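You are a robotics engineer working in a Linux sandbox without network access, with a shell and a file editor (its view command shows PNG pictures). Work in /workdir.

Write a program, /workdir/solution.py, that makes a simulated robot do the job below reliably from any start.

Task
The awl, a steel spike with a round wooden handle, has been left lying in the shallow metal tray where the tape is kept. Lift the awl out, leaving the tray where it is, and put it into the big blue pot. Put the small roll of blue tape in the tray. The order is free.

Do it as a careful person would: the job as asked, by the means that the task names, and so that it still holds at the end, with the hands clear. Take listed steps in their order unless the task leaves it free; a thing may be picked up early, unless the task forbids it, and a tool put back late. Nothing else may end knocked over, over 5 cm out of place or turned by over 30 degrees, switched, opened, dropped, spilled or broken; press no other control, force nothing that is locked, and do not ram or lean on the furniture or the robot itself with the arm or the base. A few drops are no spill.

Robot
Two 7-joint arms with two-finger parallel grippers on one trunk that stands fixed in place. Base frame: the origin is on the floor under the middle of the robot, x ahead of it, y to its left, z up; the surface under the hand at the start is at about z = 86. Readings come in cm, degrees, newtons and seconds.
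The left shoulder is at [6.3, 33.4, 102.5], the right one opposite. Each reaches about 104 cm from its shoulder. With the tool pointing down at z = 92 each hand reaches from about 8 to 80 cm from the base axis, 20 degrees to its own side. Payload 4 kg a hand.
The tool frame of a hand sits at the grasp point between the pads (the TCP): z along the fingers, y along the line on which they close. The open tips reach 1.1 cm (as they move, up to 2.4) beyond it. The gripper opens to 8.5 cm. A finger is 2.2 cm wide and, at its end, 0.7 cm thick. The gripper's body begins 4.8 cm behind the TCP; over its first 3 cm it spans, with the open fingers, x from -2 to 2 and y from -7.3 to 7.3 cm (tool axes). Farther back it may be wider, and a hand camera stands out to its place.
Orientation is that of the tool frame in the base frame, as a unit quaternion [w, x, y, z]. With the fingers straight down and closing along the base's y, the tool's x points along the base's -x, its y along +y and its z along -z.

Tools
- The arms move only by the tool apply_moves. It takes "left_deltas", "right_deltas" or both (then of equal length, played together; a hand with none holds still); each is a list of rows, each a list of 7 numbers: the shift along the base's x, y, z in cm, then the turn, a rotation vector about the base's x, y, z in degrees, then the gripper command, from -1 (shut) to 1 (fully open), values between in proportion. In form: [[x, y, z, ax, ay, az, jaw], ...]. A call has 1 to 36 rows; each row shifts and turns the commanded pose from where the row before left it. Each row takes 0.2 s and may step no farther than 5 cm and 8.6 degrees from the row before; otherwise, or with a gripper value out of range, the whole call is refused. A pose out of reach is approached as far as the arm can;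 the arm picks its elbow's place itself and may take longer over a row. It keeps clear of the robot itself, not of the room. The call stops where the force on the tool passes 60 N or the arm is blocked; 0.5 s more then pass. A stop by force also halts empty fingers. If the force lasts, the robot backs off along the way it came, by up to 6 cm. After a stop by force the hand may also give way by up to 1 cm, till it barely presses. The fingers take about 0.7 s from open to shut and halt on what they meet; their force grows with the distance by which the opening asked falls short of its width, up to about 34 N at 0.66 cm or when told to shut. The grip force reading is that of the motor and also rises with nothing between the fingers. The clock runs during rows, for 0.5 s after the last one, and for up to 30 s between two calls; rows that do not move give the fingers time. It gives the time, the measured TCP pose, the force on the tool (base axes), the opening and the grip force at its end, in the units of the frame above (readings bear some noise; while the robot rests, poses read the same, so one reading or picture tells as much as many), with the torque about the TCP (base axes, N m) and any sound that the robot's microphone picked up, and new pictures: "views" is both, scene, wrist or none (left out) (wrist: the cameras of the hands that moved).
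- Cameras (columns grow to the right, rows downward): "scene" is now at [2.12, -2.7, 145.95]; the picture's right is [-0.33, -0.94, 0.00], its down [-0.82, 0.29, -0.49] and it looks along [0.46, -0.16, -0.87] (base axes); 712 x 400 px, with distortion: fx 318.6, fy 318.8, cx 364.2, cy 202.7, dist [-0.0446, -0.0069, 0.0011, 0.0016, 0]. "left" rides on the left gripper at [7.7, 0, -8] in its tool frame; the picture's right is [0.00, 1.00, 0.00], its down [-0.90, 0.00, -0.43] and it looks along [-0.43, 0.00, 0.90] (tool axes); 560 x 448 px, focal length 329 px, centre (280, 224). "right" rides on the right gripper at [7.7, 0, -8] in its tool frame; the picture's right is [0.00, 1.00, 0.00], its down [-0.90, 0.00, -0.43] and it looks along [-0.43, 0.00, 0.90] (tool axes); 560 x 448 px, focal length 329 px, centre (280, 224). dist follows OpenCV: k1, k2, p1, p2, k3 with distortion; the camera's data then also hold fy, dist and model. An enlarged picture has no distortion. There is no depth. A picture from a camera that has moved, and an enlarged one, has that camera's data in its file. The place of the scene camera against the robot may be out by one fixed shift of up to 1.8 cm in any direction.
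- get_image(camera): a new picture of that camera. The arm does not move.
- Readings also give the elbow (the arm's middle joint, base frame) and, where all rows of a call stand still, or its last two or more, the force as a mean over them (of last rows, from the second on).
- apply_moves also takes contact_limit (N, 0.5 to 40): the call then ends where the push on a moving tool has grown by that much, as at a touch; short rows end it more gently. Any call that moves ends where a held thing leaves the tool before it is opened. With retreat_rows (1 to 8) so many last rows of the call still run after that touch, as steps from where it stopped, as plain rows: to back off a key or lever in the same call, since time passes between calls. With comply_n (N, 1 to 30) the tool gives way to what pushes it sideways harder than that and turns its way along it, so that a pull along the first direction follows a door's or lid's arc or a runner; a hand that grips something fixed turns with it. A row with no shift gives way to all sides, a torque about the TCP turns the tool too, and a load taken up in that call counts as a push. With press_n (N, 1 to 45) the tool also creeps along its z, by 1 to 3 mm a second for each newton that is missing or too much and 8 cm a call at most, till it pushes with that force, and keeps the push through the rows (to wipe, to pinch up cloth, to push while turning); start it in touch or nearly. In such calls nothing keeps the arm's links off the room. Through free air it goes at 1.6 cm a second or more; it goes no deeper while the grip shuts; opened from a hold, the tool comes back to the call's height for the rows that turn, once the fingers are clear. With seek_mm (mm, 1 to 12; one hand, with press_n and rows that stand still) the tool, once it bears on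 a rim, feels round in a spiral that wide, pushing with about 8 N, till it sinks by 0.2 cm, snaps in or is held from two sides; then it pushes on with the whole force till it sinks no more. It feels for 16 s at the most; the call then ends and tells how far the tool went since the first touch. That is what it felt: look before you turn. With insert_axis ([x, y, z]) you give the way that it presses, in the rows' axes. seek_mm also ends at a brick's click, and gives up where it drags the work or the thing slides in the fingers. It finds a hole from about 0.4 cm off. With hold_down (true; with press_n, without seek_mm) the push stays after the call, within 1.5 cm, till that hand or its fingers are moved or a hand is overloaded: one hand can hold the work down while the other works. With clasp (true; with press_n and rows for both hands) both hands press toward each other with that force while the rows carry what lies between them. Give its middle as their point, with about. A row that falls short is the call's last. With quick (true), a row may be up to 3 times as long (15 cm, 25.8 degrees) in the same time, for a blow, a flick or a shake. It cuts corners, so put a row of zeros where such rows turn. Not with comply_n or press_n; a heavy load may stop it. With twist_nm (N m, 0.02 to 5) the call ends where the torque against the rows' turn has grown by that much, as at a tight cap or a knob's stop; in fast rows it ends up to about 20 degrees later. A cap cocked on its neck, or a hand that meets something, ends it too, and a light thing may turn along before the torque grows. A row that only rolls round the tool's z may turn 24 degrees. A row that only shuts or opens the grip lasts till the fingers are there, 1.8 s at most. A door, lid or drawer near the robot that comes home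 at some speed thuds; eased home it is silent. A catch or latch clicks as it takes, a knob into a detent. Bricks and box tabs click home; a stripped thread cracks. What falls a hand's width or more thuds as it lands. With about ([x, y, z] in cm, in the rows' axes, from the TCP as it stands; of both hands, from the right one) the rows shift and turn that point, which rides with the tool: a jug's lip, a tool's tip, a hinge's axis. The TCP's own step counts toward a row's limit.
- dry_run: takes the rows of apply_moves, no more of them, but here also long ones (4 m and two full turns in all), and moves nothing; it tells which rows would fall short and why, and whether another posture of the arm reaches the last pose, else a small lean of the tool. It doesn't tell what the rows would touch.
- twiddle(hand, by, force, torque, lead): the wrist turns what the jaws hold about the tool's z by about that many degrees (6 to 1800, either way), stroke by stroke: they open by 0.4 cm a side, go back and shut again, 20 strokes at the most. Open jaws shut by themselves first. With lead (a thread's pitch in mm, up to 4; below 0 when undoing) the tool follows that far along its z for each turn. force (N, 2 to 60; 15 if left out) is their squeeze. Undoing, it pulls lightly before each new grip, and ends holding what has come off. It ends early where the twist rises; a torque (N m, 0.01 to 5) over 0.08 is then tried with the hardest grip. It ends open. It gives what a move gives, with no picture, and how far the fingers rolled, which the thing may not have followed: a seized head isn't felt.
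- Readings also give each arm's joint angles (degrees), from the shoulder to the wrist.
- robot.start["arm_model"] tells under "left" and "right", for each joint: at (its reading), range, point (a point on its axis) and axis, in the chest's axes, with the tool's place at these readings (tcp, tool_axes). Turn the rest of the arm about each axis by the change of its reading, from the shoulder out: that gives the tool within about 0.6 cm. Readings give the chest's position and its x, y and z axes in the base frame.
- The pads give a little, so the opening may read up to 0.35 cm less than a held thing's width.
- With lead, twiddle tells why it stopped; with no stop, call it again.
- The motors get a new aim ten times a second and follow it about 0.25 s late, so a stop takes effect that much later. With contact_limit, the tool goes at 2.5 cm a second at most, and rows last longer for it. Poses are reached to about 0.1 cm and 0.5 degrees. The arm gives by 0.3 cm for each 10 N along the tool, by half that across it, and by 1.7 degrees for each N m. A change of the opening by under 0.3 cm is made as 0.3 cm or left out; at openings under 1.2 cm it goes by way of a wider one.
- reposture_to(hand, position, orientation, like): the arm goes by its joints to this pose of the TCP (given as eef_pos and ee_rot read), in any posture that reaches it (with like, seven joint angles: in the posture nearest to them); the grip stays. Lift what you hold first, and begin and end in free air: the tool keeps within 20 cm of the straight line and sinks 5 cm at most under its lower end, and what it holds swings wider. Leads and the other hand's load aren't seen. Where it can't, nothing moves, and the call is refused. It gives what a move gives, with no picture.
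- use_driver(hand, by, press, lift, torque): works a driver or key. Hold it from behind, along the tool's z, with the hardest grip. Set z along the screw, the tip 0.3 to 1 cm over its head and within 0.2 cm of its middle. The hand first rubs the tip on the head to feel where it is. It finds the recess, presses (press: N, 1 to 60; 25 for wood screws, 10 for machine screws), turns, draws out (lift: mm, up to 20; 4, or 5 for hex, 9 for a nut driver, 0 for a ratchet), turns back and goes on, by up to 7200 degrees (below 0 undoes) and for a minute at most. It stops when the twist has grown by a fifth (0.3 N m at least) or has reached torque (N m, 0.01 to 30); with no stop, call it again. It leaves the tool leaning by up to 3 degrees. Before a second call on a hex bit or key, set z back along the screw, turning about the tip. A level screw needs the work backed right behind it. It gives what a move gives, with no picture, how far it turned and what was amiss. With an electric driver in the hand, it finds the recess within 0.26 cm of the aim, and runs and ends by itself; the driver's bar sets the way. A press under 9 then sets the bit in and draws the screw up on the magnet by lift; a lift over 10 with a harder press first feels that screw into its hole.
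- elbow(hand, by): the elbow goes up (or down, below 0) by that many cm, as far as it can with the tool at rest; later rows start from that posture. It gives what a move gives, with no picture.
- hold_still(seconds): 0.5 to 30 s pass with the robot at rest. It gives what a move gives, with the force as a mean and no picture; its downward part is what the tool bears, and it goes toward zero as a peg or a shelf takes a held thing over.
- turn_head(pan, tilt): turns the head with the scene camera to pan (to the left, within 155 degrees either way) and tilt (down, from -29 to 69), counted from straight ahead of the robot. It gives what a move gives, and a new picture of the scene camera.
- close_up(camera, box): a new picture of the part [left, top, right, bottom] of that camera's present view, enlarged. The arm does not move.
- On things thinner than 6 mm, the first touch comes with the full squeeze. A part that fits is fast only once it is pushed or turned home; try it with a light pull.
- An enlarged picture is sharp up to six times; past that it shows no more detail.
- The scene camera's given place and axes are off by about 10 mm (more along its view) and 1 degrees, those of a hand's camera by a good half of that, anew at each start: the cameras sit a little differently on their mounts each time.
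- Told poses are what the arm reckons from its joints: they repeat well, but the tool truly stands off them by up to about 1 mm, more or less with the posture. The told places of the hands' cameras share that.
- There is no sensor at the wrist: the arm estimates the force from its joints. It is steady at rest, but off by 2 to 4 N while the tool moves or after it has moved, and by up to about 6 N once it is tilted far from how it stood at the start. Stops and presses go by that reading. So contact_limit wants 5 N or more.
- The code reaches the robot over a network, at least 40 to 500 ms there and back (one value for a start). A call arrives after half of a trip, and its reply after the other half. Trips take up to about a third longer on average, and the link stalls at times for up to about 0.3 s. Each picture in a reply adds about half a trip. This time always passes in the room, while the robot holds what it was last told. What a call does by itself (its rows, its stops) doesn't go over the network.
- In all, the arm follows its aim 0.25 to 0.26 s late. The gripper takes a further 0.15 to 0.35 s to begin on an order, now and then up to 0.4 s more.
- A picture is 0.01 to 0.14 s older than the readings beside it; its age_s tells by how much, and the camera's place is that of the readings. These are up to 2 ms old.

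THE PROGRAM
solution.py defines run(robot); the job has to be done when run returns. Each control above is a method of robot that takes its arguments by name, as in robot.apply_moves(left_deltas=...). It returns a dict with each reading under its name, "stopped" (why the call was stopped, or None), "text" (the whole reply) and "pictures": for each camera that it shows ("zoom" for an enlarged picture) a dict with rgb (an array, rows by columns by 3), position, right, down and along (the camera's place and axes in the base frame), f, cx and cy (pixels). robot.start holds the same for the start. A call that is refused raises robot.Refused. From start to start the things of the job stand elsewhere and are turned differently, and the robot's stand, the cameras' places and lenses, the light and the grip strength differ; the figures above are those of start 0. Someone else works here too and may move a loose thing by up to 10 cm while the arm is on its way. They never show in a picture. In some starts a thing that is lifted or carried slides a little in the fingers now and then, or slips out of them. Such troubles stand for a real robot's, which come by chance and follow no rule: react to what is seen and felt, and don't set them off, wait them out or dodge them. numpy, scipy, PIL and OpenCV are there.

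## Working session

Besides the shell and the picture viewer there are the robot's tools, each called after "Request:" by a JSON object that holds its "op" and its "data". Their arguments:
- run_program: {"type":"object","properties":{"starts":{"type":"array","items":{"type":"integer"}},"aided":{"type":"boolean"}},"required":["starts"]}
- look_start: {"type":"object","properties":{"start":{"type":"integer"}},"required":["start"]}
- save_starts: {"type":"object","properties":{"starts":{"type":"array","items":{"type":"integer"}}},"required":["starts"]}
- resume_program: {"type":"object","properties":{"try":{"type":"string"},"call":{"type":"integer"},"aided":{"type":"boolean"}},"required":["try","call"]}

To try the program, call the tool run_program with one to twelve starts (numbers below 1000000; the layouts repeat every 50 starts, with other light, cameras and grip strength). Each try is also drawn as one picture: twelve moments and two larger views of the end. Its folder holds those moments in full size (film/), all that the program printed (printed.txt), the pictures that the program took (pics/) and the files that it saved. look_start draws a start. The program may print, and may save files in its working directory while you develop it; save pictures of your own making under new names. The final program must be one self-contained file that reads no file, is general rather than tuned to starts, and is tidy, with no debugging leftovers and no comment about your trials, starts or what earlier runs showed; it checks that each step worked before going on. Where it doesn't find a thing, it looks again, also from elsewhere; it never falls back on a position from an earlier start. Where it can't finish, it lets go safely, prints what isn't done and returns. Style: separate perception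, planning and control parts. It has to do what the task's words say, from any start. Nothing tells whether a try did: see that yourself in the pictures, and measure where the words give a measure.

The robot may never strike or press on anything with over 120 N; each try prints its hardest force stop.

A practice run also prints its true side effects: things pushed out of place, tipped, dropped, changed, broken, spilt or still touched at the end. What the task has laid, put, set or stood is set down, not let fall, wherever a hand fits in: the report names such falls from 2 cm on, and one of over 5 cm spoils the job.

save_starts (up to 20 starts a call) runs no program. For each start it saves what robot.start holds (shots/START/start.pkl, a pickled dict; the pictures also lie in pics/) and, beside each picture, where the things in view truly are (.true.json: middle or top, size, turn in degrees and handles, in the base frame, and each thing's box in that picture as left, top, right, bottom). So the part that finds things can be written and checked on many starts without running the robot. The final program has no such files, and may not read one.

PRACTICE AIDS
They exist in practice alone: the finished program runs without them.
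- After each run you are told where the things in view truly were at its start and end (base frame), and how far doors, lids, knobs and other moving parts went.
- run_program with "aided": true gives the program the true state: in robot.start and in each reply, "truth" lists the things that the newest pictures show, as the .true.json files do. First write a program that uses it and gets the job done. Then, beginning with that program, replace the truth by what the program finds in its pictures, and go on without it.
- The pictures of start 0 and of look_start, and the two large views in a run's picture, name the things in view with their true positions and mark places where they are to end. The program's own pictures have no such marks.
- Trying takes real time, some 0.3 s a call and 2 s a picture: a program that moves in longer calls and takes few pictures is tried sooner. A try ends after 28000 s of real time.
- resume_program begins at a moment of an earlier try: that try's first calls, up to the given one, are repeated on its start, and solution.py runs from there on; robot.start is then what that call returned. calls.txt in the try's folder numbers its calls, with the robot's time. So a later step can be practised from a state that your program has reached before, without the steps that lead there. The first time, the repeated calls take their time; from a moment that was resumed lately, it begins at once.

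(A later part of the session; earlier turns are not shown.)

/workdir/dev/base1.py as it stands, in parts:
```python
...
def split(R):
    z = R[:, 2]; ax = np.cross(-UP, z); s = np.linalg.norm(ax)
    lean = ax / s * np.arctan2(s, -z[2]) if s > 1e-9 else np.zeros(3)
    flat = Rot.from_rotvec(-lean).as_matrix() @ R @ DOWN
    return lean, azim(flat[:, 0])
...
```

Request:
{"op": "run_program", "data": {"starts": [30,31,32,33,34,35,36,37,38,39]}}

```text
start 30: the program ran to its end; ended at 105 s after 78 calls; force stops 0; side effects: none; picture: runs/020_start30/film.png
truly, at the start (base frame, cm): awl middle [44.6, -3.0, 88.1], turned -91.0 degrees; slop pot middle [49.1, -21.6, 91.0], turned 168.0 degrees; insulating tape middle [40.2, 24.3, 86.9], turned -161.0 degrees; scrap tray top [44.0, 0.0, 86.4], turned -90.0 degrees; scrap tray middle [44.0, 0.0, 87.1], turned -90.0 degrees; wire brush middle [59.6, -7.0, 87.8], turned -87.0 degrees; mixing cup middle [67.0, -41.0, 89.0], turned -90.0 degrees
truly, at the end (base frame, cm): awl middle [49.2, -21.7, 91.2], turned -94.0 degrees; slop pot middle [49.1, -21.8, 91.0], turned 169.0 degrees; insulating tape middle [44.0, 0.0, 87.3], turned -162.0 degrees; scrap tray top [44.1, 0.0, 86.4], turned -90.0 degrees; foam offcut middle [56.0, 56.0, 86.5], turned -90.0 degrees; foam offcut middle [60.0, 51.9, 86.5], turned -90.0 degrees; foam offcut middle [60.0, 60.0, 86.5], turned -90.0 degrees; stirring stick middle [64.0, -51.0, 86.1], turned -15.0 degrees; left bench drawer middle [50.1, 42.7, 73.9], slid to 0.0 (shut 0.0, open 33.0); mixing cup middle [67.0, -41.0, 89.0], turned -90.0 degrees
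truly, parts that move: left bench drawer slides from 0 (shut) to 330 (open) mm: 0 at the start, 0 to 0 on the way, 0 at the end; middle bench drawer slides from 0 (shut) to 330 (open) mm: 0 at the start, 0 to 0 on the way, 0 at the end; right bench drawer slides from 0 (shut) to 330 (open) mm: 0 at the start, 0 to 0 on the way, 0 at the end
Done: the awl is in the pot and the tape lies in the tray.

start 31: the program ran to its end; ended at 126 s after 78 calls; force stops 0; side effects: none; picture: runs/020_start31/film.png
truly, at the start (base frame, cm): awl middle [44.6, -3.0, 88.1], turned -91.0 degrees; slop pot middle [44.5, -45.9, 91.0], turned 177.0 degrees; insulating tape middle [54.8, 30.9, 86.9], turned -163.0 degrees; scrap tray top [44.0, 0.0, 86.4], turned -90.0 degrees; scrap tray middle [44.0, 0.0, 87.1], turned -90.0 degrees; wire brush middle [59.6, -7.0, 87.8], turned -87.0 degrees; mixing cup middle [67.0, -41.0, 89.0], turned -90.0 degrees; stirring stick middle [64.0, -51.0, 86.1], turned -15.0 degrees; sponge middle [75.0, 14.0, 87.6]; middle bench drawer middle [50.1, -6.0, 73.9], slid to 0.0 (shut 0.0, open 33.0); blue mop brush middle [76.4, -4.0, 86.8], turned -86.0 degrees
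truly, at the end (base frame, cm): awl middle [44.3, -45.8, 91.2], turned -90.0 degrees; slop pot middle [44.5, -45.9, 91.0], turned 177.0 degrees; insulating tape middle [43.9, 0.0, 87.3], turned -178.0 degrees; scrap tray top [44.0, 0.0, 86.4], turned -90.0 degrees; foam offcut middle [56.0, 56.0, 86.5], turned -90.0 degrees; foam offcut middle [60.0, 51.9, 86.5], turned -90.0 degrees; foam offcut middle [60.0, 60.0, 86.5], turned -90.0 degrees; stirring stick middle [64.0, -51.0, 86.1], turned -15.0 degrees; left bench drawer middle [50.1, 42.7, 73.9], slid to 0.0 (shut 0.0, open 33.0)
truly, parts that move: middle bench drawer slides from 0 (shut) to 330 (open) mm: 0 at the start, 0 to 0 on the way, 0 at the end; left bench drawer slides from 0 (shut) to 330 (open) mm: 0 at the start, 0 to 0 on the way, 0 at the end; right bench drawer slides from 0 (shut) to 330 (open) mm: 0 at the start, 0 to 0 on the way, 0 at the end
Done: the awl is in the pot and the tape lies in the tray.

start 32: the program ran to its end; ended at 120 s after 87 calls; force stops 0; side effects: none; picture: runs/020_start32/film.png
truly, at the start (base frame, cm): awl middle [34.6, 2.0, 88.1], turned -91.0 degrees; slop pot middle [37.3, -22.3, 91.0], turned -126.0 degrees; insulating tape middle [27.3, 19.0, 86.9], turned 3.0 degrees; scrap tray top [34.0, 5.0, 86.4], turned -90.0 degrees; wire brush middle [49.6, -2.0, 87.8], turned -87.0 degrees; scrap tray middle [34.0, 5.0, 87.1], turned -90.0 degrees; mixing cup middle [57.0, -36.0, 89.0], turned -90.0 degrees; stirring stick middle [54.0, -46.0, 86.1], turned -15.0 degrees; wash pot middle [70.0, -35.0, 88.3], turned -90.0 degrees; blue mop brush middle [66.4, 1.0, 86.8], turned -86.0 degrees; sponge middle [65.0, 19.0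, 87.6]; rinse tin middle [77.2, -16.5, 90.1], turned -90.0 degrees
truly, at the end (base frame, cm): awl middle [37.3, -22.3, 91.2], turned -91.0 degrees; slop pot middle [37.3, -22.4, 91.0], turned -126.0 degrees; insulating tape middle [34.0, 5.0, 87.3], turned 78.0 degrees; scrap tray top [34.0, 5.0, 86.4], turned -90.0 degrees; foam offcut middle [46.0, 61.0, 86.5], turned -90.0 degrees; foam offcut middle [50.0, 56.9, 86.5], turned -90.0 degrees; stirring stick middle [54.0, -46.0, 86.1], turned -15.0 degrees; mixing cup middle [57.0, -36.0, 89.0], turned -90.0 degrees; water jug middle [57.0, -62.0, 93.2], turned 10.0 degrees; foam offcut middle [50.0, 65.0, 86.5], turned -90.0 degrees; sand pot middle [61.5, 42.5, 89.0], turned -90.0 degrees; left bench drawer middle [40.1, 47.7, 73.9], slid to 0.0 (shut 0.0, open 33.0); right bench drawer middle [40.1, -49.7, 73.9], slid to 0.0 (shut 0.0, open 33.0)
truly, parts that move: left bench drawer slides from 0 (shut) to 330 (open) mm: 0 at the start, 0 to 0 on the way, 0 at the end; middle bench drawer slides from 0 (shut) to 330 (open) mm: 0 at the start, 0 to 0 on the way, 0 at the end; right bench drawer slides from 0 (shut) to 330 (open) mm: 0 at the start, 0 to 0 on the way, 0 at the end
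Done: the awl is in the pot and the tape lies in the tray.

start 33: the program ran to its end; ended at 124 s after 78 calls; force stops 0; side effects: none; picture: runs/020_start33/film.png
truly, at the start (base frame, cm): awl middle [34.6, 2.0, 88.1], turned -91.0 degrees; slop pot middle [31.4, -31.9, 91.0], turned -105.0 degrees; insulating tape middle [31.2, 26.8, 86.9], turned -89.0 degrees; scrap tray top [34.0, 5.0, 86.4], turned -90.0 degrees; scrap tray middle [34.0, 5.0, 87.1], turned -90.0 degrees; wire brush middle [49.6, -2.0, 87.8], turned -87.0 degrees; sponge middle [65.0, 19.0, 87.6]
truly, at the end (base frame, cm): awl middle [31.4, -31.8, 91.2], turned -89.0 degrees; slop pot middle [31.4, -31.9, 91.0], turned -105.0 degrees; insulating tape middle [34.0, 4.9, 87.3], turned -75.0 degrees; scrap tray top [34.0, 5.0, 86.4], turned -90.0 degrees; foam offcut middle [46.0, 61.0, 86.5], turned -90.0 degrees; foam offcut middle [50.0, 56.9, 86.5], turned -90.0 degrees; stirring stick middle [54.0, -46.0, 86.1], turned -15.0 degrees; mixing cup middle [57.0, -36.0, 89.0], turned -90.0 degrees; water jug middle [57.0, -62.0, 93.2], turned 10.0 degrees; foam offcut middle [50.0, 65.0, 86.5], turned -90.0 degrees; sand pot middle [61.5, 42.5, 89.0], turned -90.0 degrees; left bench drawer middle [40.1, 47.7, 73.9], slid to 0.0 (shut 0.0, open 33.0); right bench drawer middle [40.1, -49.7, 73.9], slid to 0.0 (shut 0.0, open 33.0)
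truly, parts that move: left bench drawer slides from 0 (shut) to 330 (open) mm: 0 at the start, 0 to 0 on the way, 0 at the end; middle bench drawer slides from 0 (shut) to 330 (open) mm: 0 at the start, 0 to 0 on the way, 0 at the end; right bench drawer slides from 0 (shut) to 330 (open) mm: 0 at the start, 0 to 0 on the way, 0 at the end
Done: the awl is in the pot and the tape lies in the tray.

start 34: the program ran to its end; ended at 125 s after 78 calls; force stops 0; side effects: none; picture: runs/020_start34/film.png
truly, at the start (base frame, cm): awl middle [44.6, -3.0, 88.1], turned -91.0 degrees; slop pot middle [45.0, -15.2, 91.0], turned 87.0 degrees; insulating tape middle [44.9, 17.5, 86.9], turned -85.0 degrees; scrap tray top [44.0, 0.0, 86.4], turned -90.0 degrees; wire brush middle [59.6, -7.0, 87.8], turned -87.0 degrees; scrap tray middle [44.0, 0.0, 87.1], turned -90.0 degrees; mixing cup middle [67.0, -41.0, 89.0], turned -90.0 degrees; middle bench drawer middle [50.1, -6.0, 73.9], slid to 0.0 (shut 0.0, open 33.0); sand pot middle [71.5, 37.5, 89.0], turned -90.0 degrees; sponge middle [75.0, 14.0, 87.6]
truly, at the end (base frame, cm): awl middle [45.1, -15.3, 91.1], turned -93.0 degrees; slop pot middle [45.0, -15.4, 91.0], turned 87.0 degrees; insulating tape middle [44.0, -0.1, 87.3], turned -84.0 degrees; scrap tray top [44.0, 0.0, 86.4], turned -90.0 degrees; foam offcut middle [56.0, 56.0, 86.5], turned -90.0 degrees; foam offcut middle [60.0, 51.9, 86.5], turned -90.0 degrees; foam offcut middle [60.0, 60.0, 86.5], turned -90.0 degrees; stirring stick middle [64.0, -51.0, 86.1], turned -15.0 degrees; left bench drawer middle [50.1, 42.7, 73.9], slid to 0.0 (shut 0.0, open 33.0)
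truly, parts that move: middle bench drawer slides from 0 (shut) to 330 (open) mm: 0 at the start, 0 to 0 on the way, 0 at the end; left bench drawer slides from 0 (shut) to 330 (open) mm: 0 at the start, 0 to 0 on the way, 0 at the end
Done: the awl is in the pot and the tape lies in the tray.

start 35: the program ran to its end; ended at 146 s after 78 calls; force stops 0; side effects: none; picture: runs/020_start35/film.png
truly, at the start (base frame, cm): awl middle [39.6, 2.0, 88.1], turned -91.0 degrees; slop pot middle [43.3, -41.2, 91.0], turned 146.0 degrees; insulating tape middle [49.7, 16.2, 86.9], turned -5.0 degrees; scrap tray top [39.0, 5.0, 86.4], turned -90.0 degrees; scrap tray middle [39.0, 5.0, 87.1], turned -90.0 degrees; wire brush middle [54.6, -2.0, 87.8], turned -87.0 degrees; middle bench drawer middle [45.1, -1.0, 73.9], slid to 0.0 (shut 0.0, open 33.0); sponge middle [70.0, 19.0, 87.6]
truly, at the end (base frame, cm): awl middle [43.3, -41.2, 91.1], turned -85.0 degrees; slop pot middle [43.4, -41.3, 91.0], turned 146.0 degrees; insulating tape middle [39.0, 4.9, 87.3], turned -13.0 degrees; scrap tray top [39.0, 5.0, 86.4], turned -90.0 degrees; foam offcut middle [51.0, 61.0, 86.5], turned -90.0 degrees; foam offcut middle [55.0, 56.9, 86.5], turned -90.0 degrees; stirring stick middle [59.0, -46.0, 86.1], turned -15.0 degrees; mixing cup middle [62.0, -36.0, 89.0], turned -90.0 degrees; water jug middle [62.0, -62.0, 93.2], turned 10.0 degrees; foam offcut middle [55.0, 65.0, 86.5], turned -90.0 degrees; left bench drawer middle [45.1, 47.7, 73.9], slid to 0.0 (shut 0.0, open 33.0); right bench drawer middle [45.1, -49.7, 73.9], slid to 0.0 (shut 0.0, open 33.0); sand pot middle [66.5, 42.5, 89.0], turned -90.0 degrees
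truly, parts that move: middle bench drawer slides from 0 (shut) to 330 (open) mm: 0 at the start, 0 to 0 on the way, 0 at the end; left bench drawer slides from 0 (shut) to 330 (open) mm: 0 at the start, 0 to 0 on the way, 0 at the end; right bench drawer slides from 0 (shut) to 330 (open) mm: 0 at the start, 0 to 0 on the way, 0 at the end
Done: the awl is in the pot and the tape lies in the tray.

start 36: the program ran to its end; ended at 118 s after 78 calls; force stops 0; side effects: none; picture: runs/020_start36/film.png
truly, at the start (base frame, cm): awl middle [44.6, 2.0, 88.1], turned -91.0 degrees; slop pot middle [38.4, -14.2, 91.0], turned -93.0 degrees; insulating tape middle [53.7, 19.5, 86.9], turned -59.0 degrees; scrap tray top [44.0, 5.0, 86.4], turned -90.0 degrees; scrap tray middle [44.0, 5.0, 87.1], turned -90.0 degrees; wire brush middle [59.6, -2.0, 87.8], turned -87.0 degrees
truly, at the end (base frame, cm): awl middle [38.4, -14.1, 91.2], turned -94.0 degrees; slop pot middle [38.4, -14.2, 91.0], turned -93.0 degrees; insulating tape middle [44.0, 5.0, 87.3], turned -87.0 degrees; scrap tray top [44.0, 5.0, 86.4], turned -90.0 degrees; foam offcut middle [56.0, 61.0, 86.5], turned -90.0 degrees; foam offcut middle [60.0, 56.9, 86.5], turned -90.0 degrees; stirring stick middle [64.0, -46.0, 86.1], turned -15.0 degrees; left bench drawer middle [50.1, 47.7, 73.9], slid to 0.0 (shut 0.0, open 33.0)
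truly, parts that move: left bench drawer slides from 0 (shut) to 330 (open) mm: 0 at the start, 0 to 0 on the way, 0 at the end; right bench drawer slides from 0 (shut) to 330 (open) mm: 0 at the start, 0 to 0 on the way, 0 at the end; middle bench drawer slides from 0 (shut) to 330 (open) mm: 0 at the start, 0 to 0 on the way, 0 at the end
Done: the awl is in the pot and the tape lies in the tray.

start 37: the program ran to its end; ended at 123 s after 100 calls; force stops 0; side effects: none; picture: runs/020_start37/film.png
truly, at the start (base frame, cm): awl middle [39.6, -3.0, 88.1], turned -91.0 degrees; slop pot middle [39.4, -30.1, 91.0], turned 173.0 degrees; insulating tape middle [34.1, 14.9, 86.9], turned -21.0 degrees; scrap tray top [39.0, 0.0, 86.4], turned -90.0 degrees; scrap tray middle [39.0, 0.0, 87.1], turned -90.0 degrees; wire brush middle [54.6, -7.0, 87.8], turned -87.0 degrees; sponge middle [70.0, 14.0, 87.6]; mixing cup middle [62.0, -41.0, 89.0], turned -90.0 degrees; blue mop brush middle [71.4, -4.0, 86.8], turned -86.0 degrees
truly, at the end (base frame, cm): awl middle [39.1, -30.2, 91.2], turned -87.0 degrees; slop pot middle [39.4, -30.3, 91.0], turned 173.0 degrees; insulating tape middle [39.0, -0.1, 87.3], turned -20.0 degrees; scrap tray top [39.0, 0.0, 86.4], turned -90.0 degrees; foam offcut middle [51.0, 56.0, 86.5], turned -90.0 degrees; foam offcut middle [55.0, 51.9, 86.5], turned -90.0 degrees; foam offcut middle [55.0, 60.0, 86.5], turned -90.0 degrees; stirring stick middle [59.0, -51.0, 86.1], turned -15.0 degrees; mixing cup middle [62.0, -41.0, 89.0], turned -90.0 degrees; left bench drawer middle [45.1, 42.7, 73.9], slid to 0.0 (shut 0.0, open 33.0); right bench drawer middle [45.1, -54.7, 73.9], slid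 to 0.0 (shut 0.0, open 33.0); water jug middle [62.0, -67.0, 93.2], turned 10.0 degrees
truly, parts that move: left bench drawer slides from 0 (shut) to 330 (open) mm: 0 at the start, 0 to 0 on the way, 0 at the end; middle bench drawer slides from 0 (shut) to 330 (open) mm: 0 at the start, 0 to 0 on the way, 0 at the end; right bench drawer slides from 0 (shut) to 330 (open) mm: 0 at the start, 0 to 0 on the way, 0 at the end
Trying again: the awl slipped out of the fingers.
Done: the awl is in the pot and the tape lies in the tray.

start 38: the program ran to its end; ended at 144 s after 100 calls; force stops 0; side effects: none; picture: runs/020_start38/film.png
truly, at the start (base frame, cm): awl middle [39.6, -3.0, 88.1], turned -91.0 degrees; slop pot middle [31.1, -37.2, 91.0], turned 124.0 degrees; insulating tape middle [34.8, 22.3, 86.9], turned -52.0 degrees; scrap tray top [39.0, 0.0, 86.4], turned -90.0 degrees; scrap tray middle [39.0, 0.0, 87.1], turned -90.0 degrees; wire brush middle [54.6, -7.0, 87.8], turned -87.0 degrees; mixing cup middle [62.0, -41.0, 89.0], turned -90.0 degrees; stirring stick middle [59.0, -51.0, 86.1], turned -15.0 degrees
truly, at the end (base frame, cm): awl middle [31.0, -37.2, 91.2], turned -88.0 degrees; slop pot middle [31.1, -37.3, 91.0], turned 124.0 degrees; insulating tape middle [39.0, 0.0, 87.3], turned -22.0 degrees; scrap tray top [39.0, 0.0, 86.4], turned -90.0 degrees; foam offcut middle [51.0, 56.0, 86.5], turned -90.0 degrees; foam offcut middle [55.0, 51.9, 86.5], turned -90.0 degrees; foam offcut middle [55.0, 60.0, 86.5], turned -90.0 degrees; stirring stick middle [59.0, -51.0, 86.1], turned -15.0 degrees; mixing cup middle [62.0, -41.0, 89.0], turned -90.0 degrees; left bench drawer middle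 [45.1, 42.7, 73.9], slid to 0.0 (shut 0.0, open 33.0); right bench drawer middle [45.1, -54.7, 73.9], slid to 0.0 (shut 0.0, open 33.0); water jug middle [62.0, -67.0, 93.2], turned 10.0 degrees; sand pot middle [66.5, 37.5, 89.0], turned -90.0 degrees
truly, parts that move: left bench drawer slides from 0 (shut) to 330 (open) mm: 0 at the start, 0 to 0 on the way, 0 at the end; middle bench drawer slides from 0 (shut) to 330 (open) mm: 0 at the start, 0 to 0 on the way, 0 at the end; right bench drawer slides from 0 (shut) to 330 (open) mm: 0 at the start, 0 to 0 on the way, 0 at the end
Trying again: the awl slipped out of the fingers.
Done: the awl is in the pot and the tape lies in the tray.

start 39: the program ran to its end; ended at 112 s after 78 calls; force stops 0; side effects: none; picture: runs/020_start39/film.png
truly, at the start (base frame, cm): awl middle [34.6, -3.0, 88.1], turned -91.0 degrees; slop pot middle [25.0, -27.0, 91.0], turned 106.0 degrees; insulating tape middle [43.8, 11.5, 86.9], turned -83.0 degrees; scrap tray top [34.0, 0.0, 86.4], turned -90.0 degrees; wire brush middle [49.6, -7.0, 87.8], turned -87.0 degrees; scrap tray middle [34.0, 0.0, 87.1], turned -90.0 degrees; mixing cup middle [57.0, -41.0, 89.0], turned -90.0 degrees; stirring stick middle [54.0, -51.0, 86.1], turned -15.0 degrees; sponge middle [65.0, 14.0, 87.6]; blue mop brush middle [66.4, -4.0, 86.8], turned -86.0 degrees; wash pot middle [70.0, -40.0, 88.3], turned -90.0 degrees
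truly, at the end (base frame, cm): awl middle [24.8, -27.1, 91.2], turned -62.0 degrees; slop pot middle [25.1, -27.1, 91.0], turned 106.0 degrees; insulating tape middle [34.0, 0.0, 87.3], turned -113.0 degrees; scrap tray top [34.0, 0.0, 86.4], turned -90.0 degrees; foam offcut middle [46.0, 56.0, 86.5], turned -90.0 degrees; foam offcut middle [50.0, 51.9, 86.5], turned -90.0 degrees; mixing cup middle [57.0, -41.0, 89.0], turned -90.0 degrees; stirring stick middle [54.0, -51.0, 86.1], turned -15.0 degrees; foam offcut middle [50.0, 60.0, 86.5], turned -90.0 degrees; water jug middle [57.0, -67.0, 93.2], turned 10.0 degrees; sand pot middle [61.5, 37.5, 89.0], turned -90.0 degrees; left bench drawer middle [40.1, 42.7, 73.9], slid to 0.0 (shut 0.0, open 33.0); right bench drawer middle [40.1, -54.7, 73.9], slid to 0.0 (shut 0.0, open 33.0)
truly, parts that move: left bench drawer slides from 0 (shut) to 330 (open) mm: 0 at the start, 0 to 0 on the way, 0 at the end; middle bench drawer slides from 0 (shut) to 330 (open) mm: 0 at the start, 0 to 0 on the way, 0 at the end; right bench drawer slides from 0 (shut) to 330 (open) mm: 0 at the start, 0 to 0 on the way, 0 at the end
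Done: the awl is in the pot and the tape lies in the tray.
```

View /workdir/runs/020_start37/film.png

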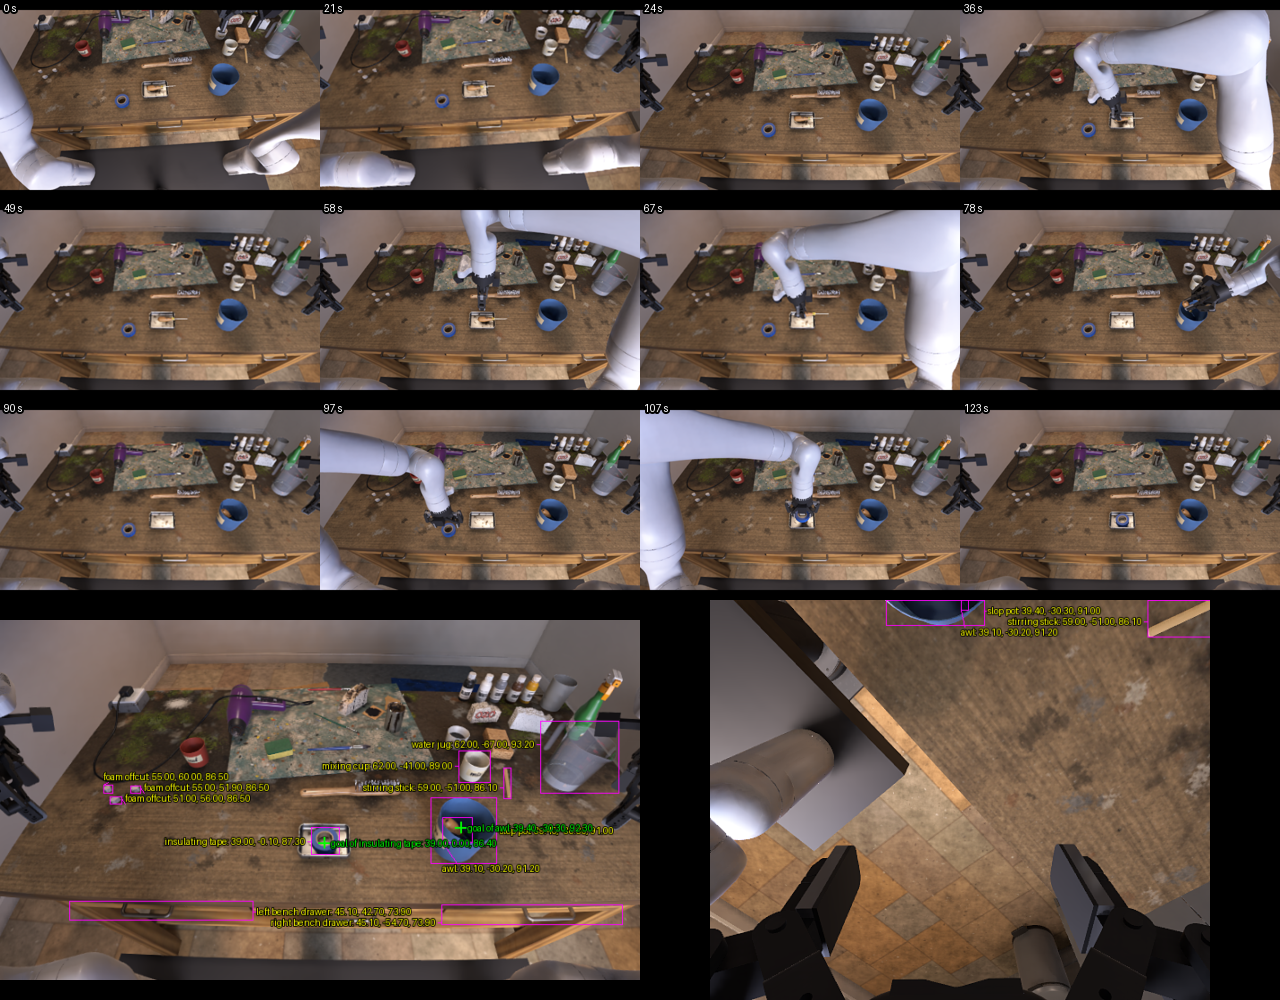

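Request:
{"op": "run_program", "data": {"starts": [40,41,42,43,44,45,46,47,48,49]}}

```text
start 40: the program ran to its end; ended at 118 s after 89 calls; force stops 0; side effects: none; picture: runs/021_start40/film.png
truly, at the start (base frame, cm): awl middle [34.6, 2.0, 88.1], turned -91.0 degrees; slop pot middle [27.0, -35.9, 91.0], turned 179.0 degrees; insulating tape middle [30.4, 34.5, 86.9], turned -8.0 degrees; scrap tray top [34.0, 5.0, 86.4], turned -90.0 degrees; scrap tray middle [34.0, 5.0, 87.1], turned -90.0 degrees; wire brush middle [49.6, -2.0, 87.8], turned -87.0 degrees; sponge middle [65.0, 19.0, 87.6]; blue mop brush middle [66.4, 1.0, 86.8], turned -86.0 degrees; middle bench drawer middle [40.1, -1.0, 73.9], slid to 0.0 (shut 0.0, open 33.0); mixing cup middle [57.0, -36.0, 89.0], turned -90.0 degrees
truly, at the end (base frame, cm): awl middle [26.9, -35.8, 91.2], turned -90.0 degrees; slop pot middle [27.0, -35.9, 91.0], turned 179.0 degrees; insulating tape middle [34.0, 4.9, 87.3], turned 81.0 degrees; scrap tray top [34.0, 5.0, 86.4], turned -90.0 degrees; foam offcut middle [46.0, 61.0, 86.5], turned -90.0 degrees; foam offcut middle [50.0, 56.9, 86.5], turned -90.0 degrees; stirring stick middle [54.0, -46.0, 86.1], turned -15.0 degrees; mixing cup middle [57.0, -36.0, 89.0], turned -90.0 degrees; water jug middle [57.0, -62.0, 93.2], turned 10.0 degrees; foam offcut middle [50.0, 65.0, 86.5], turned -90.0 degrees; sand pot middle [61.5, 42.5, 89.0], turned -90.0 degrees; left bench drawer middle [40.1, 47.7, 73.9], slid to 0.0 (shut 0.0, open 33.0); right bench drawer middle [40.1, -49.7, 73.9], slid to 0.0 (shut 0.0, open 33.0)
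truly, parts that move: middle bench drawer slides from 0 (shut) to 330 (open) mm: 0 at the start, 0 to 0 on the way, 0 at the end; left bench drawer slides from 0 (shut) to 330 (open) mm: 0 at the start, 0 to 0 on the way, 0 at the end; right bench drawer slides from 0 (shut) to 330 (open) mm: 0 at the start, 0 to 0 on the way, 0 at the end
Done: the awl is in the pot and the tape lies in the tray.

start 41: the program ran to its end; ended at 156 s after 112 calls; force stops 0; side effects: none; picture: runs/021_start41/film.png
truly, at the start (base frame, cm): awl middle [39.6, 2.0, 88.1], turned -91.0 degrees; slop pot middle [50.2, -25.8, 91.0], turned -172.0 degrees; insulating tape middle [37.5, 38.1, 86.9], turned 44.0 degrees; scrap tray top [39.0, 5.0, 86.4], turned -90.0 degrees; scrap tray middle [39.0, 5.0, 87.1], turned -90.0 degrees; wire brush middle [54.6, -2.0, 87.8], turned -87.0 degrees; mixing cup middle [62.0, -36.0, 89.0], turned -90.0 degrees; stirring stick middle [59.0, -46.0, 86.1], turned -15.0 degrees
truly, at the end (base frame, cm): awl middle [50.1, -25.6, 91.2], turned -104.0 degrees; slop pot middle [50.2, -25.8, 91.0], turned -172.0 degrees; insulating tape middle [38.9, 4.9, 87.3], turned 45.0 degrees; scrap tray top [39.0, 5.0, 86.4], turned -90.0 degrees; foam offcut middle [51.0, 61.0, 86.5], turned -90.0 degrees; foam offcut middle [55.0, 56.9, 86.5], turned -90.0 degrees; stirring stick middle [59.0, -46.0, 86.1], turned -15.0 degrees; mixing cup middle [62.0, -36.0, 89.0], turned -90.0 degrees; water jug middle [62.0, -62.0, 93.2], turned 10.0 degrees; foam offcut middle [55.0, 65.0, 86.5], turned -90.0 degrees; left bench drawer middle [45.1, 47.7, 73.9], slid to 0.0 (shut 0.0, open 33.0); right bench drawer middle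 [45.1, -49.7, 73.9], slid to 0.0 (shut 0.0, open 33.0); sand pot middle [66.5, 42.5, 89.0], turned -90.0 degrees
truly, parts that move: left bench drawer slides from 0 (shut) to 330 (open) mm: 0 at the start, 0 to 0 on the way, 0 at the end; right bench drawer slides from 0 (shut) to 330 (open) mm: 0 at the start, 0 to 0 on the way, 0 at the end; middle bench drawer slides from 0 (shut) to 330 (open) mm: 0 at the start, 0 to 0 on the way, 0 at the end
Trying again: the tape slipped out of the fingers.
Done: the awl is in the pot and the tape lies in the tray.

start 42: the program ran to its end; ended at 122 s after 84 calls; force stops 0; side effects: none; picture: runs/021_start42/film.png
truly, at the start (base frame, cm): awl middle [39.6, 2.0, 88.1], turned -91.0 degrees; slop pot middle [41.2, -41.9, 91.0], turned -6.0 degrees; insulating tape middle [45.9, 30.3, 86.9], turned 122.0 degrees; scrap tray top [39.0, 5.0, 86.4], turned -90.0 degrees; scrap tray middle [39.0, 5.0, 87.1], turned -90.0 degrees; wire brush middle [54.6, -2.0, 87.8], turned -87.0 degrees; mixing cup middle [62.0, -36.0, 89.0], turned -90.0 degrees; middle bench drawer middle [45.1, -1.0, 73.9], slid to 0.0 (shut 0.0, open 33.0); stirring stick middle [59.0, -46.0, 86.1], turned -15.0 degrees; sponge middle [70.0, 19.0, 87.6]
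truly, at the end (base frame, cm): awl middle [41.3, -41.9, 91.2], turned -119.0 degrees; slop pot middle [41.2, -42.0, 91.0], turned -6.0 degrees; insulating tape middle [39.0, 5.0, 87.3], turned 157.0 degrees; scrap tray top [39.0, 5.0, 86.4], turned -90.0 degrees; foam offcut middle [51.0, 61.0, 86.5], turned -90.0 degrees; foam offcut middle [55.0, 56.9, 86.5], turned -90.0 degrees; stirring stick middle [59.0, -46.0, 86.1], turned -15.0 degrees; mixing cup middle [62.0, -36.0, 89.0], turned -90.0 degrees; water jug middle [62.0, -62.0, 93.2], turned 10.0 degrees; foam offcut middle [55.0, 65.0, 86.5], turned -90.0 degrees; left bench drawer middle [45.1, 47.7, 73.9], slid to 0.0 (shut 0.0, open 33.0); right bench drawer middle [45.1, -49.7, 73.9], slid to 0.0 (shut 0.0, open 33.0); sand pot middle [66.5, 42.5, 89.0], turned -90.0 degrees
truly, parts that move: middle bench drawer slides from 0 (shut) to 330 (open) mm: 0 at the start, 0 to 0 on the way, 0 at the end; left bench drawer slides from 0 (shut) to 330 (open) mm: 0 at the start, 0 to 0 on the way, 0 at the end; right bench drawer slides from 0 (shut) to 330 (open) mm: 0 at the start, 0 to 0 on the way, 0 at the end
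Done: the awl is in the pot and the tape lies in the tray.

start 43: the program ran to its end; ended at 113 s after 78 calls; force stops 0; side effects: none; picture: runs/021_start43/film.png
truly, at the start (base frame, cm): awl middle [44.6, -3.0, 88.1], turned -91.0 degrees; slop pot middle [42.1, -49.2, 91.0], turned 125.0 degrees; insulating tape middle [38.2, 11.8, 86.9], turned 26.0 degrees; scrap tray top [44.0, 0.0, 86.4], turned -90.0 degrees; scrap tray middle [44.0, 0.0, 87.1], turned -90.0 degrees; wire brush middle [59.6, -7.0, 87.8], turned -87.0 degrees; mixing cup middle [67.0, -41.0, 89.0], turned -90.0 degrees; stirring stick middle [64.0, -51.0, 86.1], turned -15.0 degrees; middle bench drawer middle [50.1, -6.0, 73.9], slid to 0.0 (shut 0.0, open 33.0); sponge middle [75.0, 14.0, 87.6]; blue mop brush middle [76.4, -4.0, 86.8], turned -86.0 degrees
truly, at the end (base frame, cm): awl middle [42.2, -49.2, 91.2], turned -107.0 degrees; slop pot middle [42.0, -49.2, 91.0], turned 126.0 degrees; insulating tape middle [43.9, 0.0, 87.3], turned 132.0 degrees; scrap tray top [44.0, 0.0, 86.4], turned -90.0 degrees; foam offcut middle [56.0, 56.0, 86.5], turned -90.0 degrees; foam offcut middle [60.0, 51.9, 86.5], turned -90.0 degrees; foam offcut middle [60.0, 60.0, 86.5], turned -90.0 degrees; stirring stick middle [64.0, -51.0, 86.1], turned -15.0 degrees; left bench drawer middle [50.1, 42.7, 73.9], slid to 0.0 (shut 0.0, open 33.0)
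truly, parts that move: middle bench drawer slides from 0 (shut) to 330 (open) mm: 0 at the start, 0 to 0 on the way, 0 at the end; left bench drawer slides from 0 (shut) to 330 (open) mm: 0 at the start, 0 to 0 on the way, 0 at the end; right bench drawer slides from 0 (shut) to 330 (open) mm: 0 at the start, 0 to 0 on the way, 0 at the end
Done: the awl is in the pot and the tape lies in the tray.

start 44: the program ran to its end; ended at 138 s after 78 calls; force stops 0; side effects: none; picture: runs/021_start44/film.png
truly, at the start (base frame, cm): awl middle [39.6, 2.0, 88.1], turned -91.0 degrees; slop pot middle [31.2, -28.5, 91.0], turned -65.0 degrees; insulating tape middle [53.9, 18.8, 86.9], turned -86.0 degrees; scrap tray top [39.0, 5.0, 86.4], turned -90.0 degrees; scrap tray middle [39.0, 5.0, 87.1], turned -90.0 degrees; wire brush middle [54.6, -2.0, 87.8], turned -87.0 degrees; mixing cup middle [62.0, -36.0, 89.0], turned -90.0 degrees; stirring stick middle [59.0, -46.0, 86.1], turned -15.0 degrees; middle bench drawer middle [45.1, -1.0, 73.9], slid to 0.0 (shut 0.0, open 33.0); sponge middle [70.0, 19.0, 87.6]
truly, at the end (base frame, cm): awl middle [31.2, -28.4, 91.1], turned -91.0 degrees; slop pot middle [31.2, -28.6, 91.0], turned -65.0 degrees; insulating tape middle [39.0, 5.1, 87.3], turned -101.0 degrees; scrap tray top [39.0, 5.0, 86.4], turned -90.0 degrees; foam offcut middle [51.0, 61.0, 86.5], turned -90.0 degrees; foam offcut middle [55.0, 56.9, 86.5], turned -90.0 degrees; stirring stick middle [59.0, -46.0, 86.1], turned -15.0 degrees; mixing cup middle [62.0, -36.0, 89.0], turned -90.0 degrees; water jug middle [62.0, -62.0, 93.2], turned 10.0 degrees; foam offcut middle [55.0, 65.0, 86.5], turned -90.0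 degrees; left bench drawer middle [45.1, 47.7, 73.9], slid to 0.0 (shut 0.0, open 33.0); right bench drawer middle [45.1, -49.7, 73.9], slid to 0.0 (shut 0.0, open 33.0); sand pot middle [66.5, 42.5, 89.0], turned -90.0 degrees
truly, parts that move: middle bench drawer slides from 0 (shut) to 330 (open) mm: 0 at the start, 0 to 0 on the way, 0 at the end; left bench drawer slides from 0 (shut) to 330 (open) mm: 0 at the start, 0 to 0 on the way, 0 at the end; right bench drawer slides from 0 (shut) to 330 (open) mm: 0 at the start, 0 to 0 on the way, 0 at the end
Done: the awl is in the pot and the tape lies in the tray.

start 45: the program ran to its end; ended at 116 s after 93 calls; force stops 0; side effects: none; picture: runs/021_start45/film.png
truly, at the start (base frame, cm): awl middle [39.6, 2.0, 88.1], turned -91.0 degrees; slop pot middle [43.0, -34.5, 91.0], turned -98.0 degrees; insulating tape middle [43.3, 28.9, 86.9], turned 159.0 degrees; scrap tray top [39.0, 5.0, 86.4], turned -90.0 degrees; scrap tray middle [39.0, 5.0, 87.1], turned -90.0 degrees; wire brush middle [54.6, -2.0, 87.8], turned -87.0 degrees; middle bench drawer middle [45.1, -1.0, 73.9], slid to 0.0 (shut 0.0, open 33.0); sponge middle [70.0, 19.0, 87.6]
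truly, at the end (base frame, cm): awl middle [43.2, -34.3, 91.2], turned -96.0 degrees; slop pot middle [43.0, -34.4, 91.0], turned -99.0 degrees; insulating tape middle [38.9, 5.0, 87.3], turned 129.0 degrees; scrap tray top [39.0, 5.0, 86.4], turned -90.0 degrees; foam offcut middle [51.0, 61.0, 86.5], turned -90.0 degrees; foam offcut middle [55.0, 56.9, 86.5], turned -90.0 degrees; stirring stick middle [59.0, -46.0, 86.1], turned -15.0 degrees; mixing cup middle [62.0, -36.0, 89.0], turned -90.0 degrees; water jug middle [62.0, -62.0, 93.2], turned 10.0 degrees; foam offcut middle [55.0, 65.0, 86.5], turned -90.0 degrees; left bench drawer middle [45.1, 47.7, 73.9], slid to 0.0 (shut 0.0, open 33.0); right bench drawer middle [45.1, -49.7, 73.9], slid to 0.0 (shut 0.0, open 33.0); sand pot middle [66.5, 42.5, 89.0], turned -90.0 degrees
truly, parts that move: middle bench drawer slides from 0 (shut) to 330 (open) mm: 0 at the start, 0 to 0 on the way, 0 at the end; left bench drawer slides from 0 (shut) to 330 (open) mm: 0 at the start, 0 to 0 on the way, 0 at the end; right bench drawer slides from 0 (shut) to 330 (open) mm: 0 at the start, 0 to 0 on the way, 0 at the end
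Done: the awl is in the pot and the tape lies in the tray.

start 46: the program ran to its end; ended at 107 s after 80 calls; force stops 0; side effects: none; picture: runs/021_start46/film.png
truly, at the start (base frame, cm): awl middle [44.6, 7.0, 88.1], turned -91.0 degrees; slop pot middle [40.3, -11.9, 91.0], turned -50.0 degrees; insulating tape middle [57.6, 31.9, 86.9], turned -168.0 degrees; scrap tray top [44.0, 10.0, 86.4], turned -90.0 degrees; scrap tray middle [44.0, 10.0, 87.1], turned -90.0 degrees; wire brush middle [59.6, 3.0, 87.8], turned -87.0 degrees; sponge middle [75.0, 24.0, 87.6]
truly, at the end (base frame, cm): awl middle [40.4, -11.8, 91.2], turned -90.0 degrees; slop pot middle [40.3, -11.9, 91.0], turned -50.0 degrees; insulating tape middle [44.0, 10.1, 87.3], turned -153.0 degrees; scrap tray top [44.0, 10.0, 86.4], turned -90.0 degrees; foam offcut middle [56.0, 66.0, 86.5], turned -90.0 degrees; water jug middle [67.0, -57.0, 93.2], turned 10.0 degrees; stirring stick middle [64.0, -41.0, 86.1], turned -15.0 degrees; foam offcut middle [60.0, 61.9, 86.5], turned -90.0 degrees; right bench drawer middle [50.1, -44.7, 73.9], slid to 0.0 (shut 0.0, open 33.0)
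truly, parts that move: middle bench drawer slides from 0 (shut) to 330 (open) mm: 0 at the start, 0 to 0 on the way, 0 at the end; right bench drawer slides from 0 (shut) to 330 (open) mm: 0 at the start, 0 to 0 on the way, 0 at the end; left bench drawer slides from 0 (shut) to 330 (open) mm: 0 at the start, 0 to 0 on the way, 0 at the end
Done: the awl is in the pot and the tape lies in the tray.

start 47: the program ran to its end; ended at 130 s after 84 calls; force stops 0; side effects: none; picture: runs/021_start47/film.png
truly, at the start (base frame, cm): awl middle [39.6, -3.0, 88.1], turned -91.0 degrees; slop pot middle [44.6, -29.7, 91.0], turned -122.0 degrees; insulating tape middle [27.3, 6.0, 86.9], turned -87.0 degrees; scrap tray top [39.0, 0.0, 86.4], turned -90.0 degrees; scrap tray middle [39.0, 0.0, 87.1], turned -90.0 degrees; wire brush middle [54.6, -7.0, 87.8], turned -87.0 degrees; mixing cup middle [62.0, -41.0, 89.0], turned -90.0 degrees; stirring stick middle [59.0, -51.0, 86.1], turned -15.0 degrees; sponge middle [70.0, 14.0, 87.6]; blue mop brush middle [71.4, -4.0, 86.8], turned -86.0 degrees; middle bench drawer middle [45.1, -6.0, 73.9], slid to 0.0 (shut 0.0, open 33.0); water jug middle [62.0, -67.0, 93.2], turned 10.0 degrees; wash pot middle [75.0, -40.0, 88.3], turned -90.0 degrees
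truly, at the end (base frame, cm): awl middle [44.6, -29.6, 91.2], turned -93.0 degrees; slop pot middle [44.6, -29.7, 91.0], turned -122.0 degrees; insulating tape middle [38.9, 0.0, 87.3], turned -87.0 degrees; scrap tray top [39.0, 0.0, 86.4], turned -90.0 degrees; foam offcut middle [51.0, 56.0, 86.5], turned -90.0 degrees; foam offcut middle [55.0, 51.9, 86.5], turned -90.0 degrees; foam offcut middle [55.0, 60.0, 86.5], turned -90.0 degrees; stirring stick middle [59.0, -51.0, 86.1], turned -15.0 degrees; mixing cup middle [62.0, -41.0, 89.0], turned -90.0 degrees; left bench drawer middle [45.1, 42.7, 73.9], slid to 0.0 (shut 0.0, open 33.0); right bench drawer middle [45.1, -54.7, 73.9], slid to 0.0 (shut 0.0, open 33.0); water jug middle [62.0, -67.0, 93.2], turned 10.0 degrees
truly, parts that move: middle bench drawer slides from 0 (shut) to 330 (open) mm: 0 at the start, 0 to 0 on the way, 0 at the end; left bench drawer slides from 0 (shut) to 330 (open) mm: 0 at the start, 0 to 0 on the way, 0 at the end; right bench drawer slides from 0 (shut) to 330 (open) mm: 0 at the start, 0 to 0 on the way, 0 at the end
Done: the awl is in the pot and the tape lies in the tray.

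start 48: the program ran to its end; ended at 142 s after 109 calls; force stops 0; side effects: none; picture: runs/021_start48/film.png
truly, at the start (base frame, cm): awl middle [39.6, 2.0, 88.1], turned -91.0 degrees; slop pot middle [44.1, -35.8, 91.0], turned -32.0 degrees; insulating tape middle [45.5, 36.6, 86.9], turned 105.0 degrees; scrap tray top [39.0, 5.0, 86.4], turned -90.0 degrees; scrap tray middle [39.0, 5.0, 87.1], turned -90.0 degrees; wire brush middle [54.6, -2.0, 87.8], turned -87.0 degrees; middle bench drawer middle [45.1, -1.0, 73.9], slid to 0.0 (shut 0.0, open 33.0); sponge middle [70.0, 19.0, 87.6]
truly, at the end (base frame, cm): awl middle [44.1, -35.7, 91.1], turned -83.0 degrees; slop pot middle [44.1, -35.9, 91.0], turned -32.0 degrees; insulating tape middle [38.8, 5.0, 87.3], turned 134.0 degrees; scrap tray top [39.0, 5.0, 86.4], turned -90.0 degrees; foam offcut middle [51.0, 61.0, 86.5], turned -90.0 degrees; foam offcut middle [55.0, 56.9, 86.5], turned -90.0 degrees; stirring stick middle [59.0, -46.0, 86.1], turned -15.0 degrees; mixing cup middle [62.0, -36.0, 89.0], turned -90.0 degrees; water jug middle [62.0, -62.0, 93.2], turned 10.0 degrees; foam offcut middle [55.0, 65.0, 86.5], turned -90.0 degrees; left bench drawer middle [45.1, 47.7, 73.9], slid to 0.0 (shut 0.0, open 33.0); right bench drawer middle [45.1, -49.7, 73.9], slid to 0.0 (shut 0.0, open 33.0); sand pot middle [66.5, 42.5, 89.0], turned -90.0 degrees
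truly, parts that move: middle bench drawer slides from 0 (shut) to 330 (open) mm: 0 at the start, 0 to 0 on the way, 0 at the end; left bench drawer slides from 0 (shut) to 330 (open) mm: 0 at the start, 0 to 0 on the way, 0 at the end; right bench drawer slides from 0 (shut) to 330 (open) mm: 0 at the start, 0 to 0 on the way, 0 at the end
Trying again: the tape does not lie flat in the tray.
Done: the awl is in the pot and the tape lies in the tray.

start 49: the program ran to its end; ended at 102 s after 78 calls; force stops 0; side effects: none; picture: runs/021_start49/film.png
truly, at the start (base frame, cm): awl middle [39.6, 7.0, 88.1], turned -91.0 degrees; slop pot middle [43.7, -32.4, 91.0], turned -27.0 degrees; insulating tape middle [49.9, 35.8, 86.9], turned 12.0 degrees; scrap tray top [39.0, 10.0, 86.4], turned -90.0 degrees; scrap tray middle [39.0, 10.0, 87.1], turned -90.0 degrees; wire brush middle [54.6, 3.0, 87.8], turned -87.0 degrees; mixing cup middle [62.0, -31.0, 89.0], turned -90.0 degrees; stirring stick middle [59.0, -41.0, 86.1], turned -15.0 degrees; middle bench drawer middle [45.1, 4.0, 73.9], slid to 0.0 (shut 0.0, open 33.0); wash pot middle [75.0, -30.0, 88.3], turned -90.0 degrees
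truly, at the end (base frame, cm): awl middle [43.5, -32.2, 91.2], turned -90.0 degrees; slop pot middle [43.7, -32.3, 91.0], turned -27.0 degrees; insulating tape middle [39.0, 10.1, 87.3], turned 28.0 degrees; scrap tray top [39.0, 10.0, 86.4], turned -90.0 degrees; water jug middle [62.0, -57.0, 93.2], turned 10.0 degrees; stirring stick middle [59.0, -41.0, 86.1], turned -15.0 degrees; foam offcut middle [51.0, 66.0, 86.5], turned -90.0 degrees; foam offcut middle [55.0, 61.9, 86.5], turned -90.0 degrees; right bench drawer middle [45.1, -44.7, 73.9], slid to 0.0 (shut 0.0, open 33.0); mixing cup middle [62.0, -31.0, 89.0], turned -90.0 degrees; left bench drawer middle [45.1, 52.7, 73.9], slid to 0.0 (shut 0.0, open 33.0); scrap tray middle [39.0, 10.0, 87.1], turned -90.0 degrees; sand pot middle [66.5, 47.5, 89.0], turned -90.0 degrees
truly, parts that move: middle bench drawer slides from 0 (shut) to 330 (open) mm: 0 at the start, 0 to 0 on the way, 0 at the end; left bench drawer slides from 0 (shut) to 330 (open) mm: 0 at the start, 0 to 0 on the way, 0 at the end; right bench drawer slides from 0 (shut) to 330 (open) mm: 0 at the start, 0 to 0 on the way, 0 at the end
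Done: the awl is in the pot and the tape lies in the tray.
```

```bash
cd /workdir && sed -n '50,112p' runs/021_start48/calls.txt | cut -c1-170; ls runs/021_start48/pics | grep png | tr '\n' ' '; python3 - <<'E'
import cv2,numpy as np,glob
ims=[]
for r in sorted(glob.glob('/workdir/runs/02[01]_start*')):
    im=cv2.imread(sorted(glob.glob(r+'/film/*'))[-1]); h,w=im.shape[:2]
    im=cv2.resize(im[int(h*.38):int(h*.88),int(w*.33):int(w*.88)],(400,205)); cv2.putText(im,r.split('_')[-1],(4,16),0,0.55,(255,255,255),2); ims.append(im)
cv2.imwrite('/workdir/dev/ends.png',np.vstack([np.hstack(ims[k:k+4]) for k in range(0,20,4)]))
E
```

```text
50 70.0 s apply_moves
51 70.1 s get_image
52 70.8 s dry_run
53 73.4 s apply_moves
54 73.5 s get_image
55 73.8 s get_image
56 74.4 s dry_run
57 77.2 s apply_moves
58 77.3 s get_image
59 77.6 s get_image
60 78.6 s apply_moves
61 80.9 s apply_moves
62 83.0 s apply_moves
63 84.5 s apply_moves
64 84.6 s dry_run
65 88.9 s apply_moves
66 89.0 s get_image
67 89.2 s get_image
68 89.5 s close_up
69 90.5 s apply_moves
70 93.5 s apply_moves
71 95.6 s apply_moves
72 96.8 s apply_moves
73 98.9 s apply_moves
74 99.0 s dry_run
75 102.7 s apply_moves
76 102.8 s get_image
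77 103.3 s dry_run
78 106.4 s apply_moves
79 106.5 s get_image
80 106.9 s dry_run
81 109.9 s apply_moves
82 110.0 s get_image
83 110.8 s dry_run
84 113.5 s apply_moves
85 113.6 s get_image
86 113.9 s get_image
87 114.5 s dry_run
88 116.5 s apply_moves
89 116.7 s get_image
90 116.9 s get_image
91 117.9 s apply_moves
92 120.2 s apply_moves
93 122.0 s apply_moves
94 123.5 s apply_moves
95 123.6 s dry_run
96 125.1 s apply_moves
97 125.2 s get_image
98 125.5 s get_image
99 125.7 s close_up
100 126.7 s apply_moves
101 129.8 s apply_moves
102 131.4 s apply_moves
103 132.5 s apply_moves
104 134.7 s apply_moves
105 134.9 s dry_run
106 138.5 s apply_moves
107 138.7 s get_image
108 138.9 s dry_run
109 141.8 s apply_moves
000_left.png 000_right.png 000_scene.png 001_left.png 002_right.png 004_left.png 007_left.png 011_right.png 014_right.png 017_scene.png 018_scene.png 022_right.png 025_scene.png 026_right.png 029_scene.png 030_right.png 039_scene.png 040_right.png 041_zoom.png 045_scene.png 046_right.png 047_zoom.png 056_right.png 059_scene.png 062_scene.png 063_left.png 066_scene.png 067_left.png 076_scene.png 077_left.png 078_zoom.png 088_left.png 091_scene.png 094_left.png 098_scene.png 099_left.png 102_scene.png 103_left.png 111_scene.png 112_left.png 113_zoom.png 122_left.png 
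```

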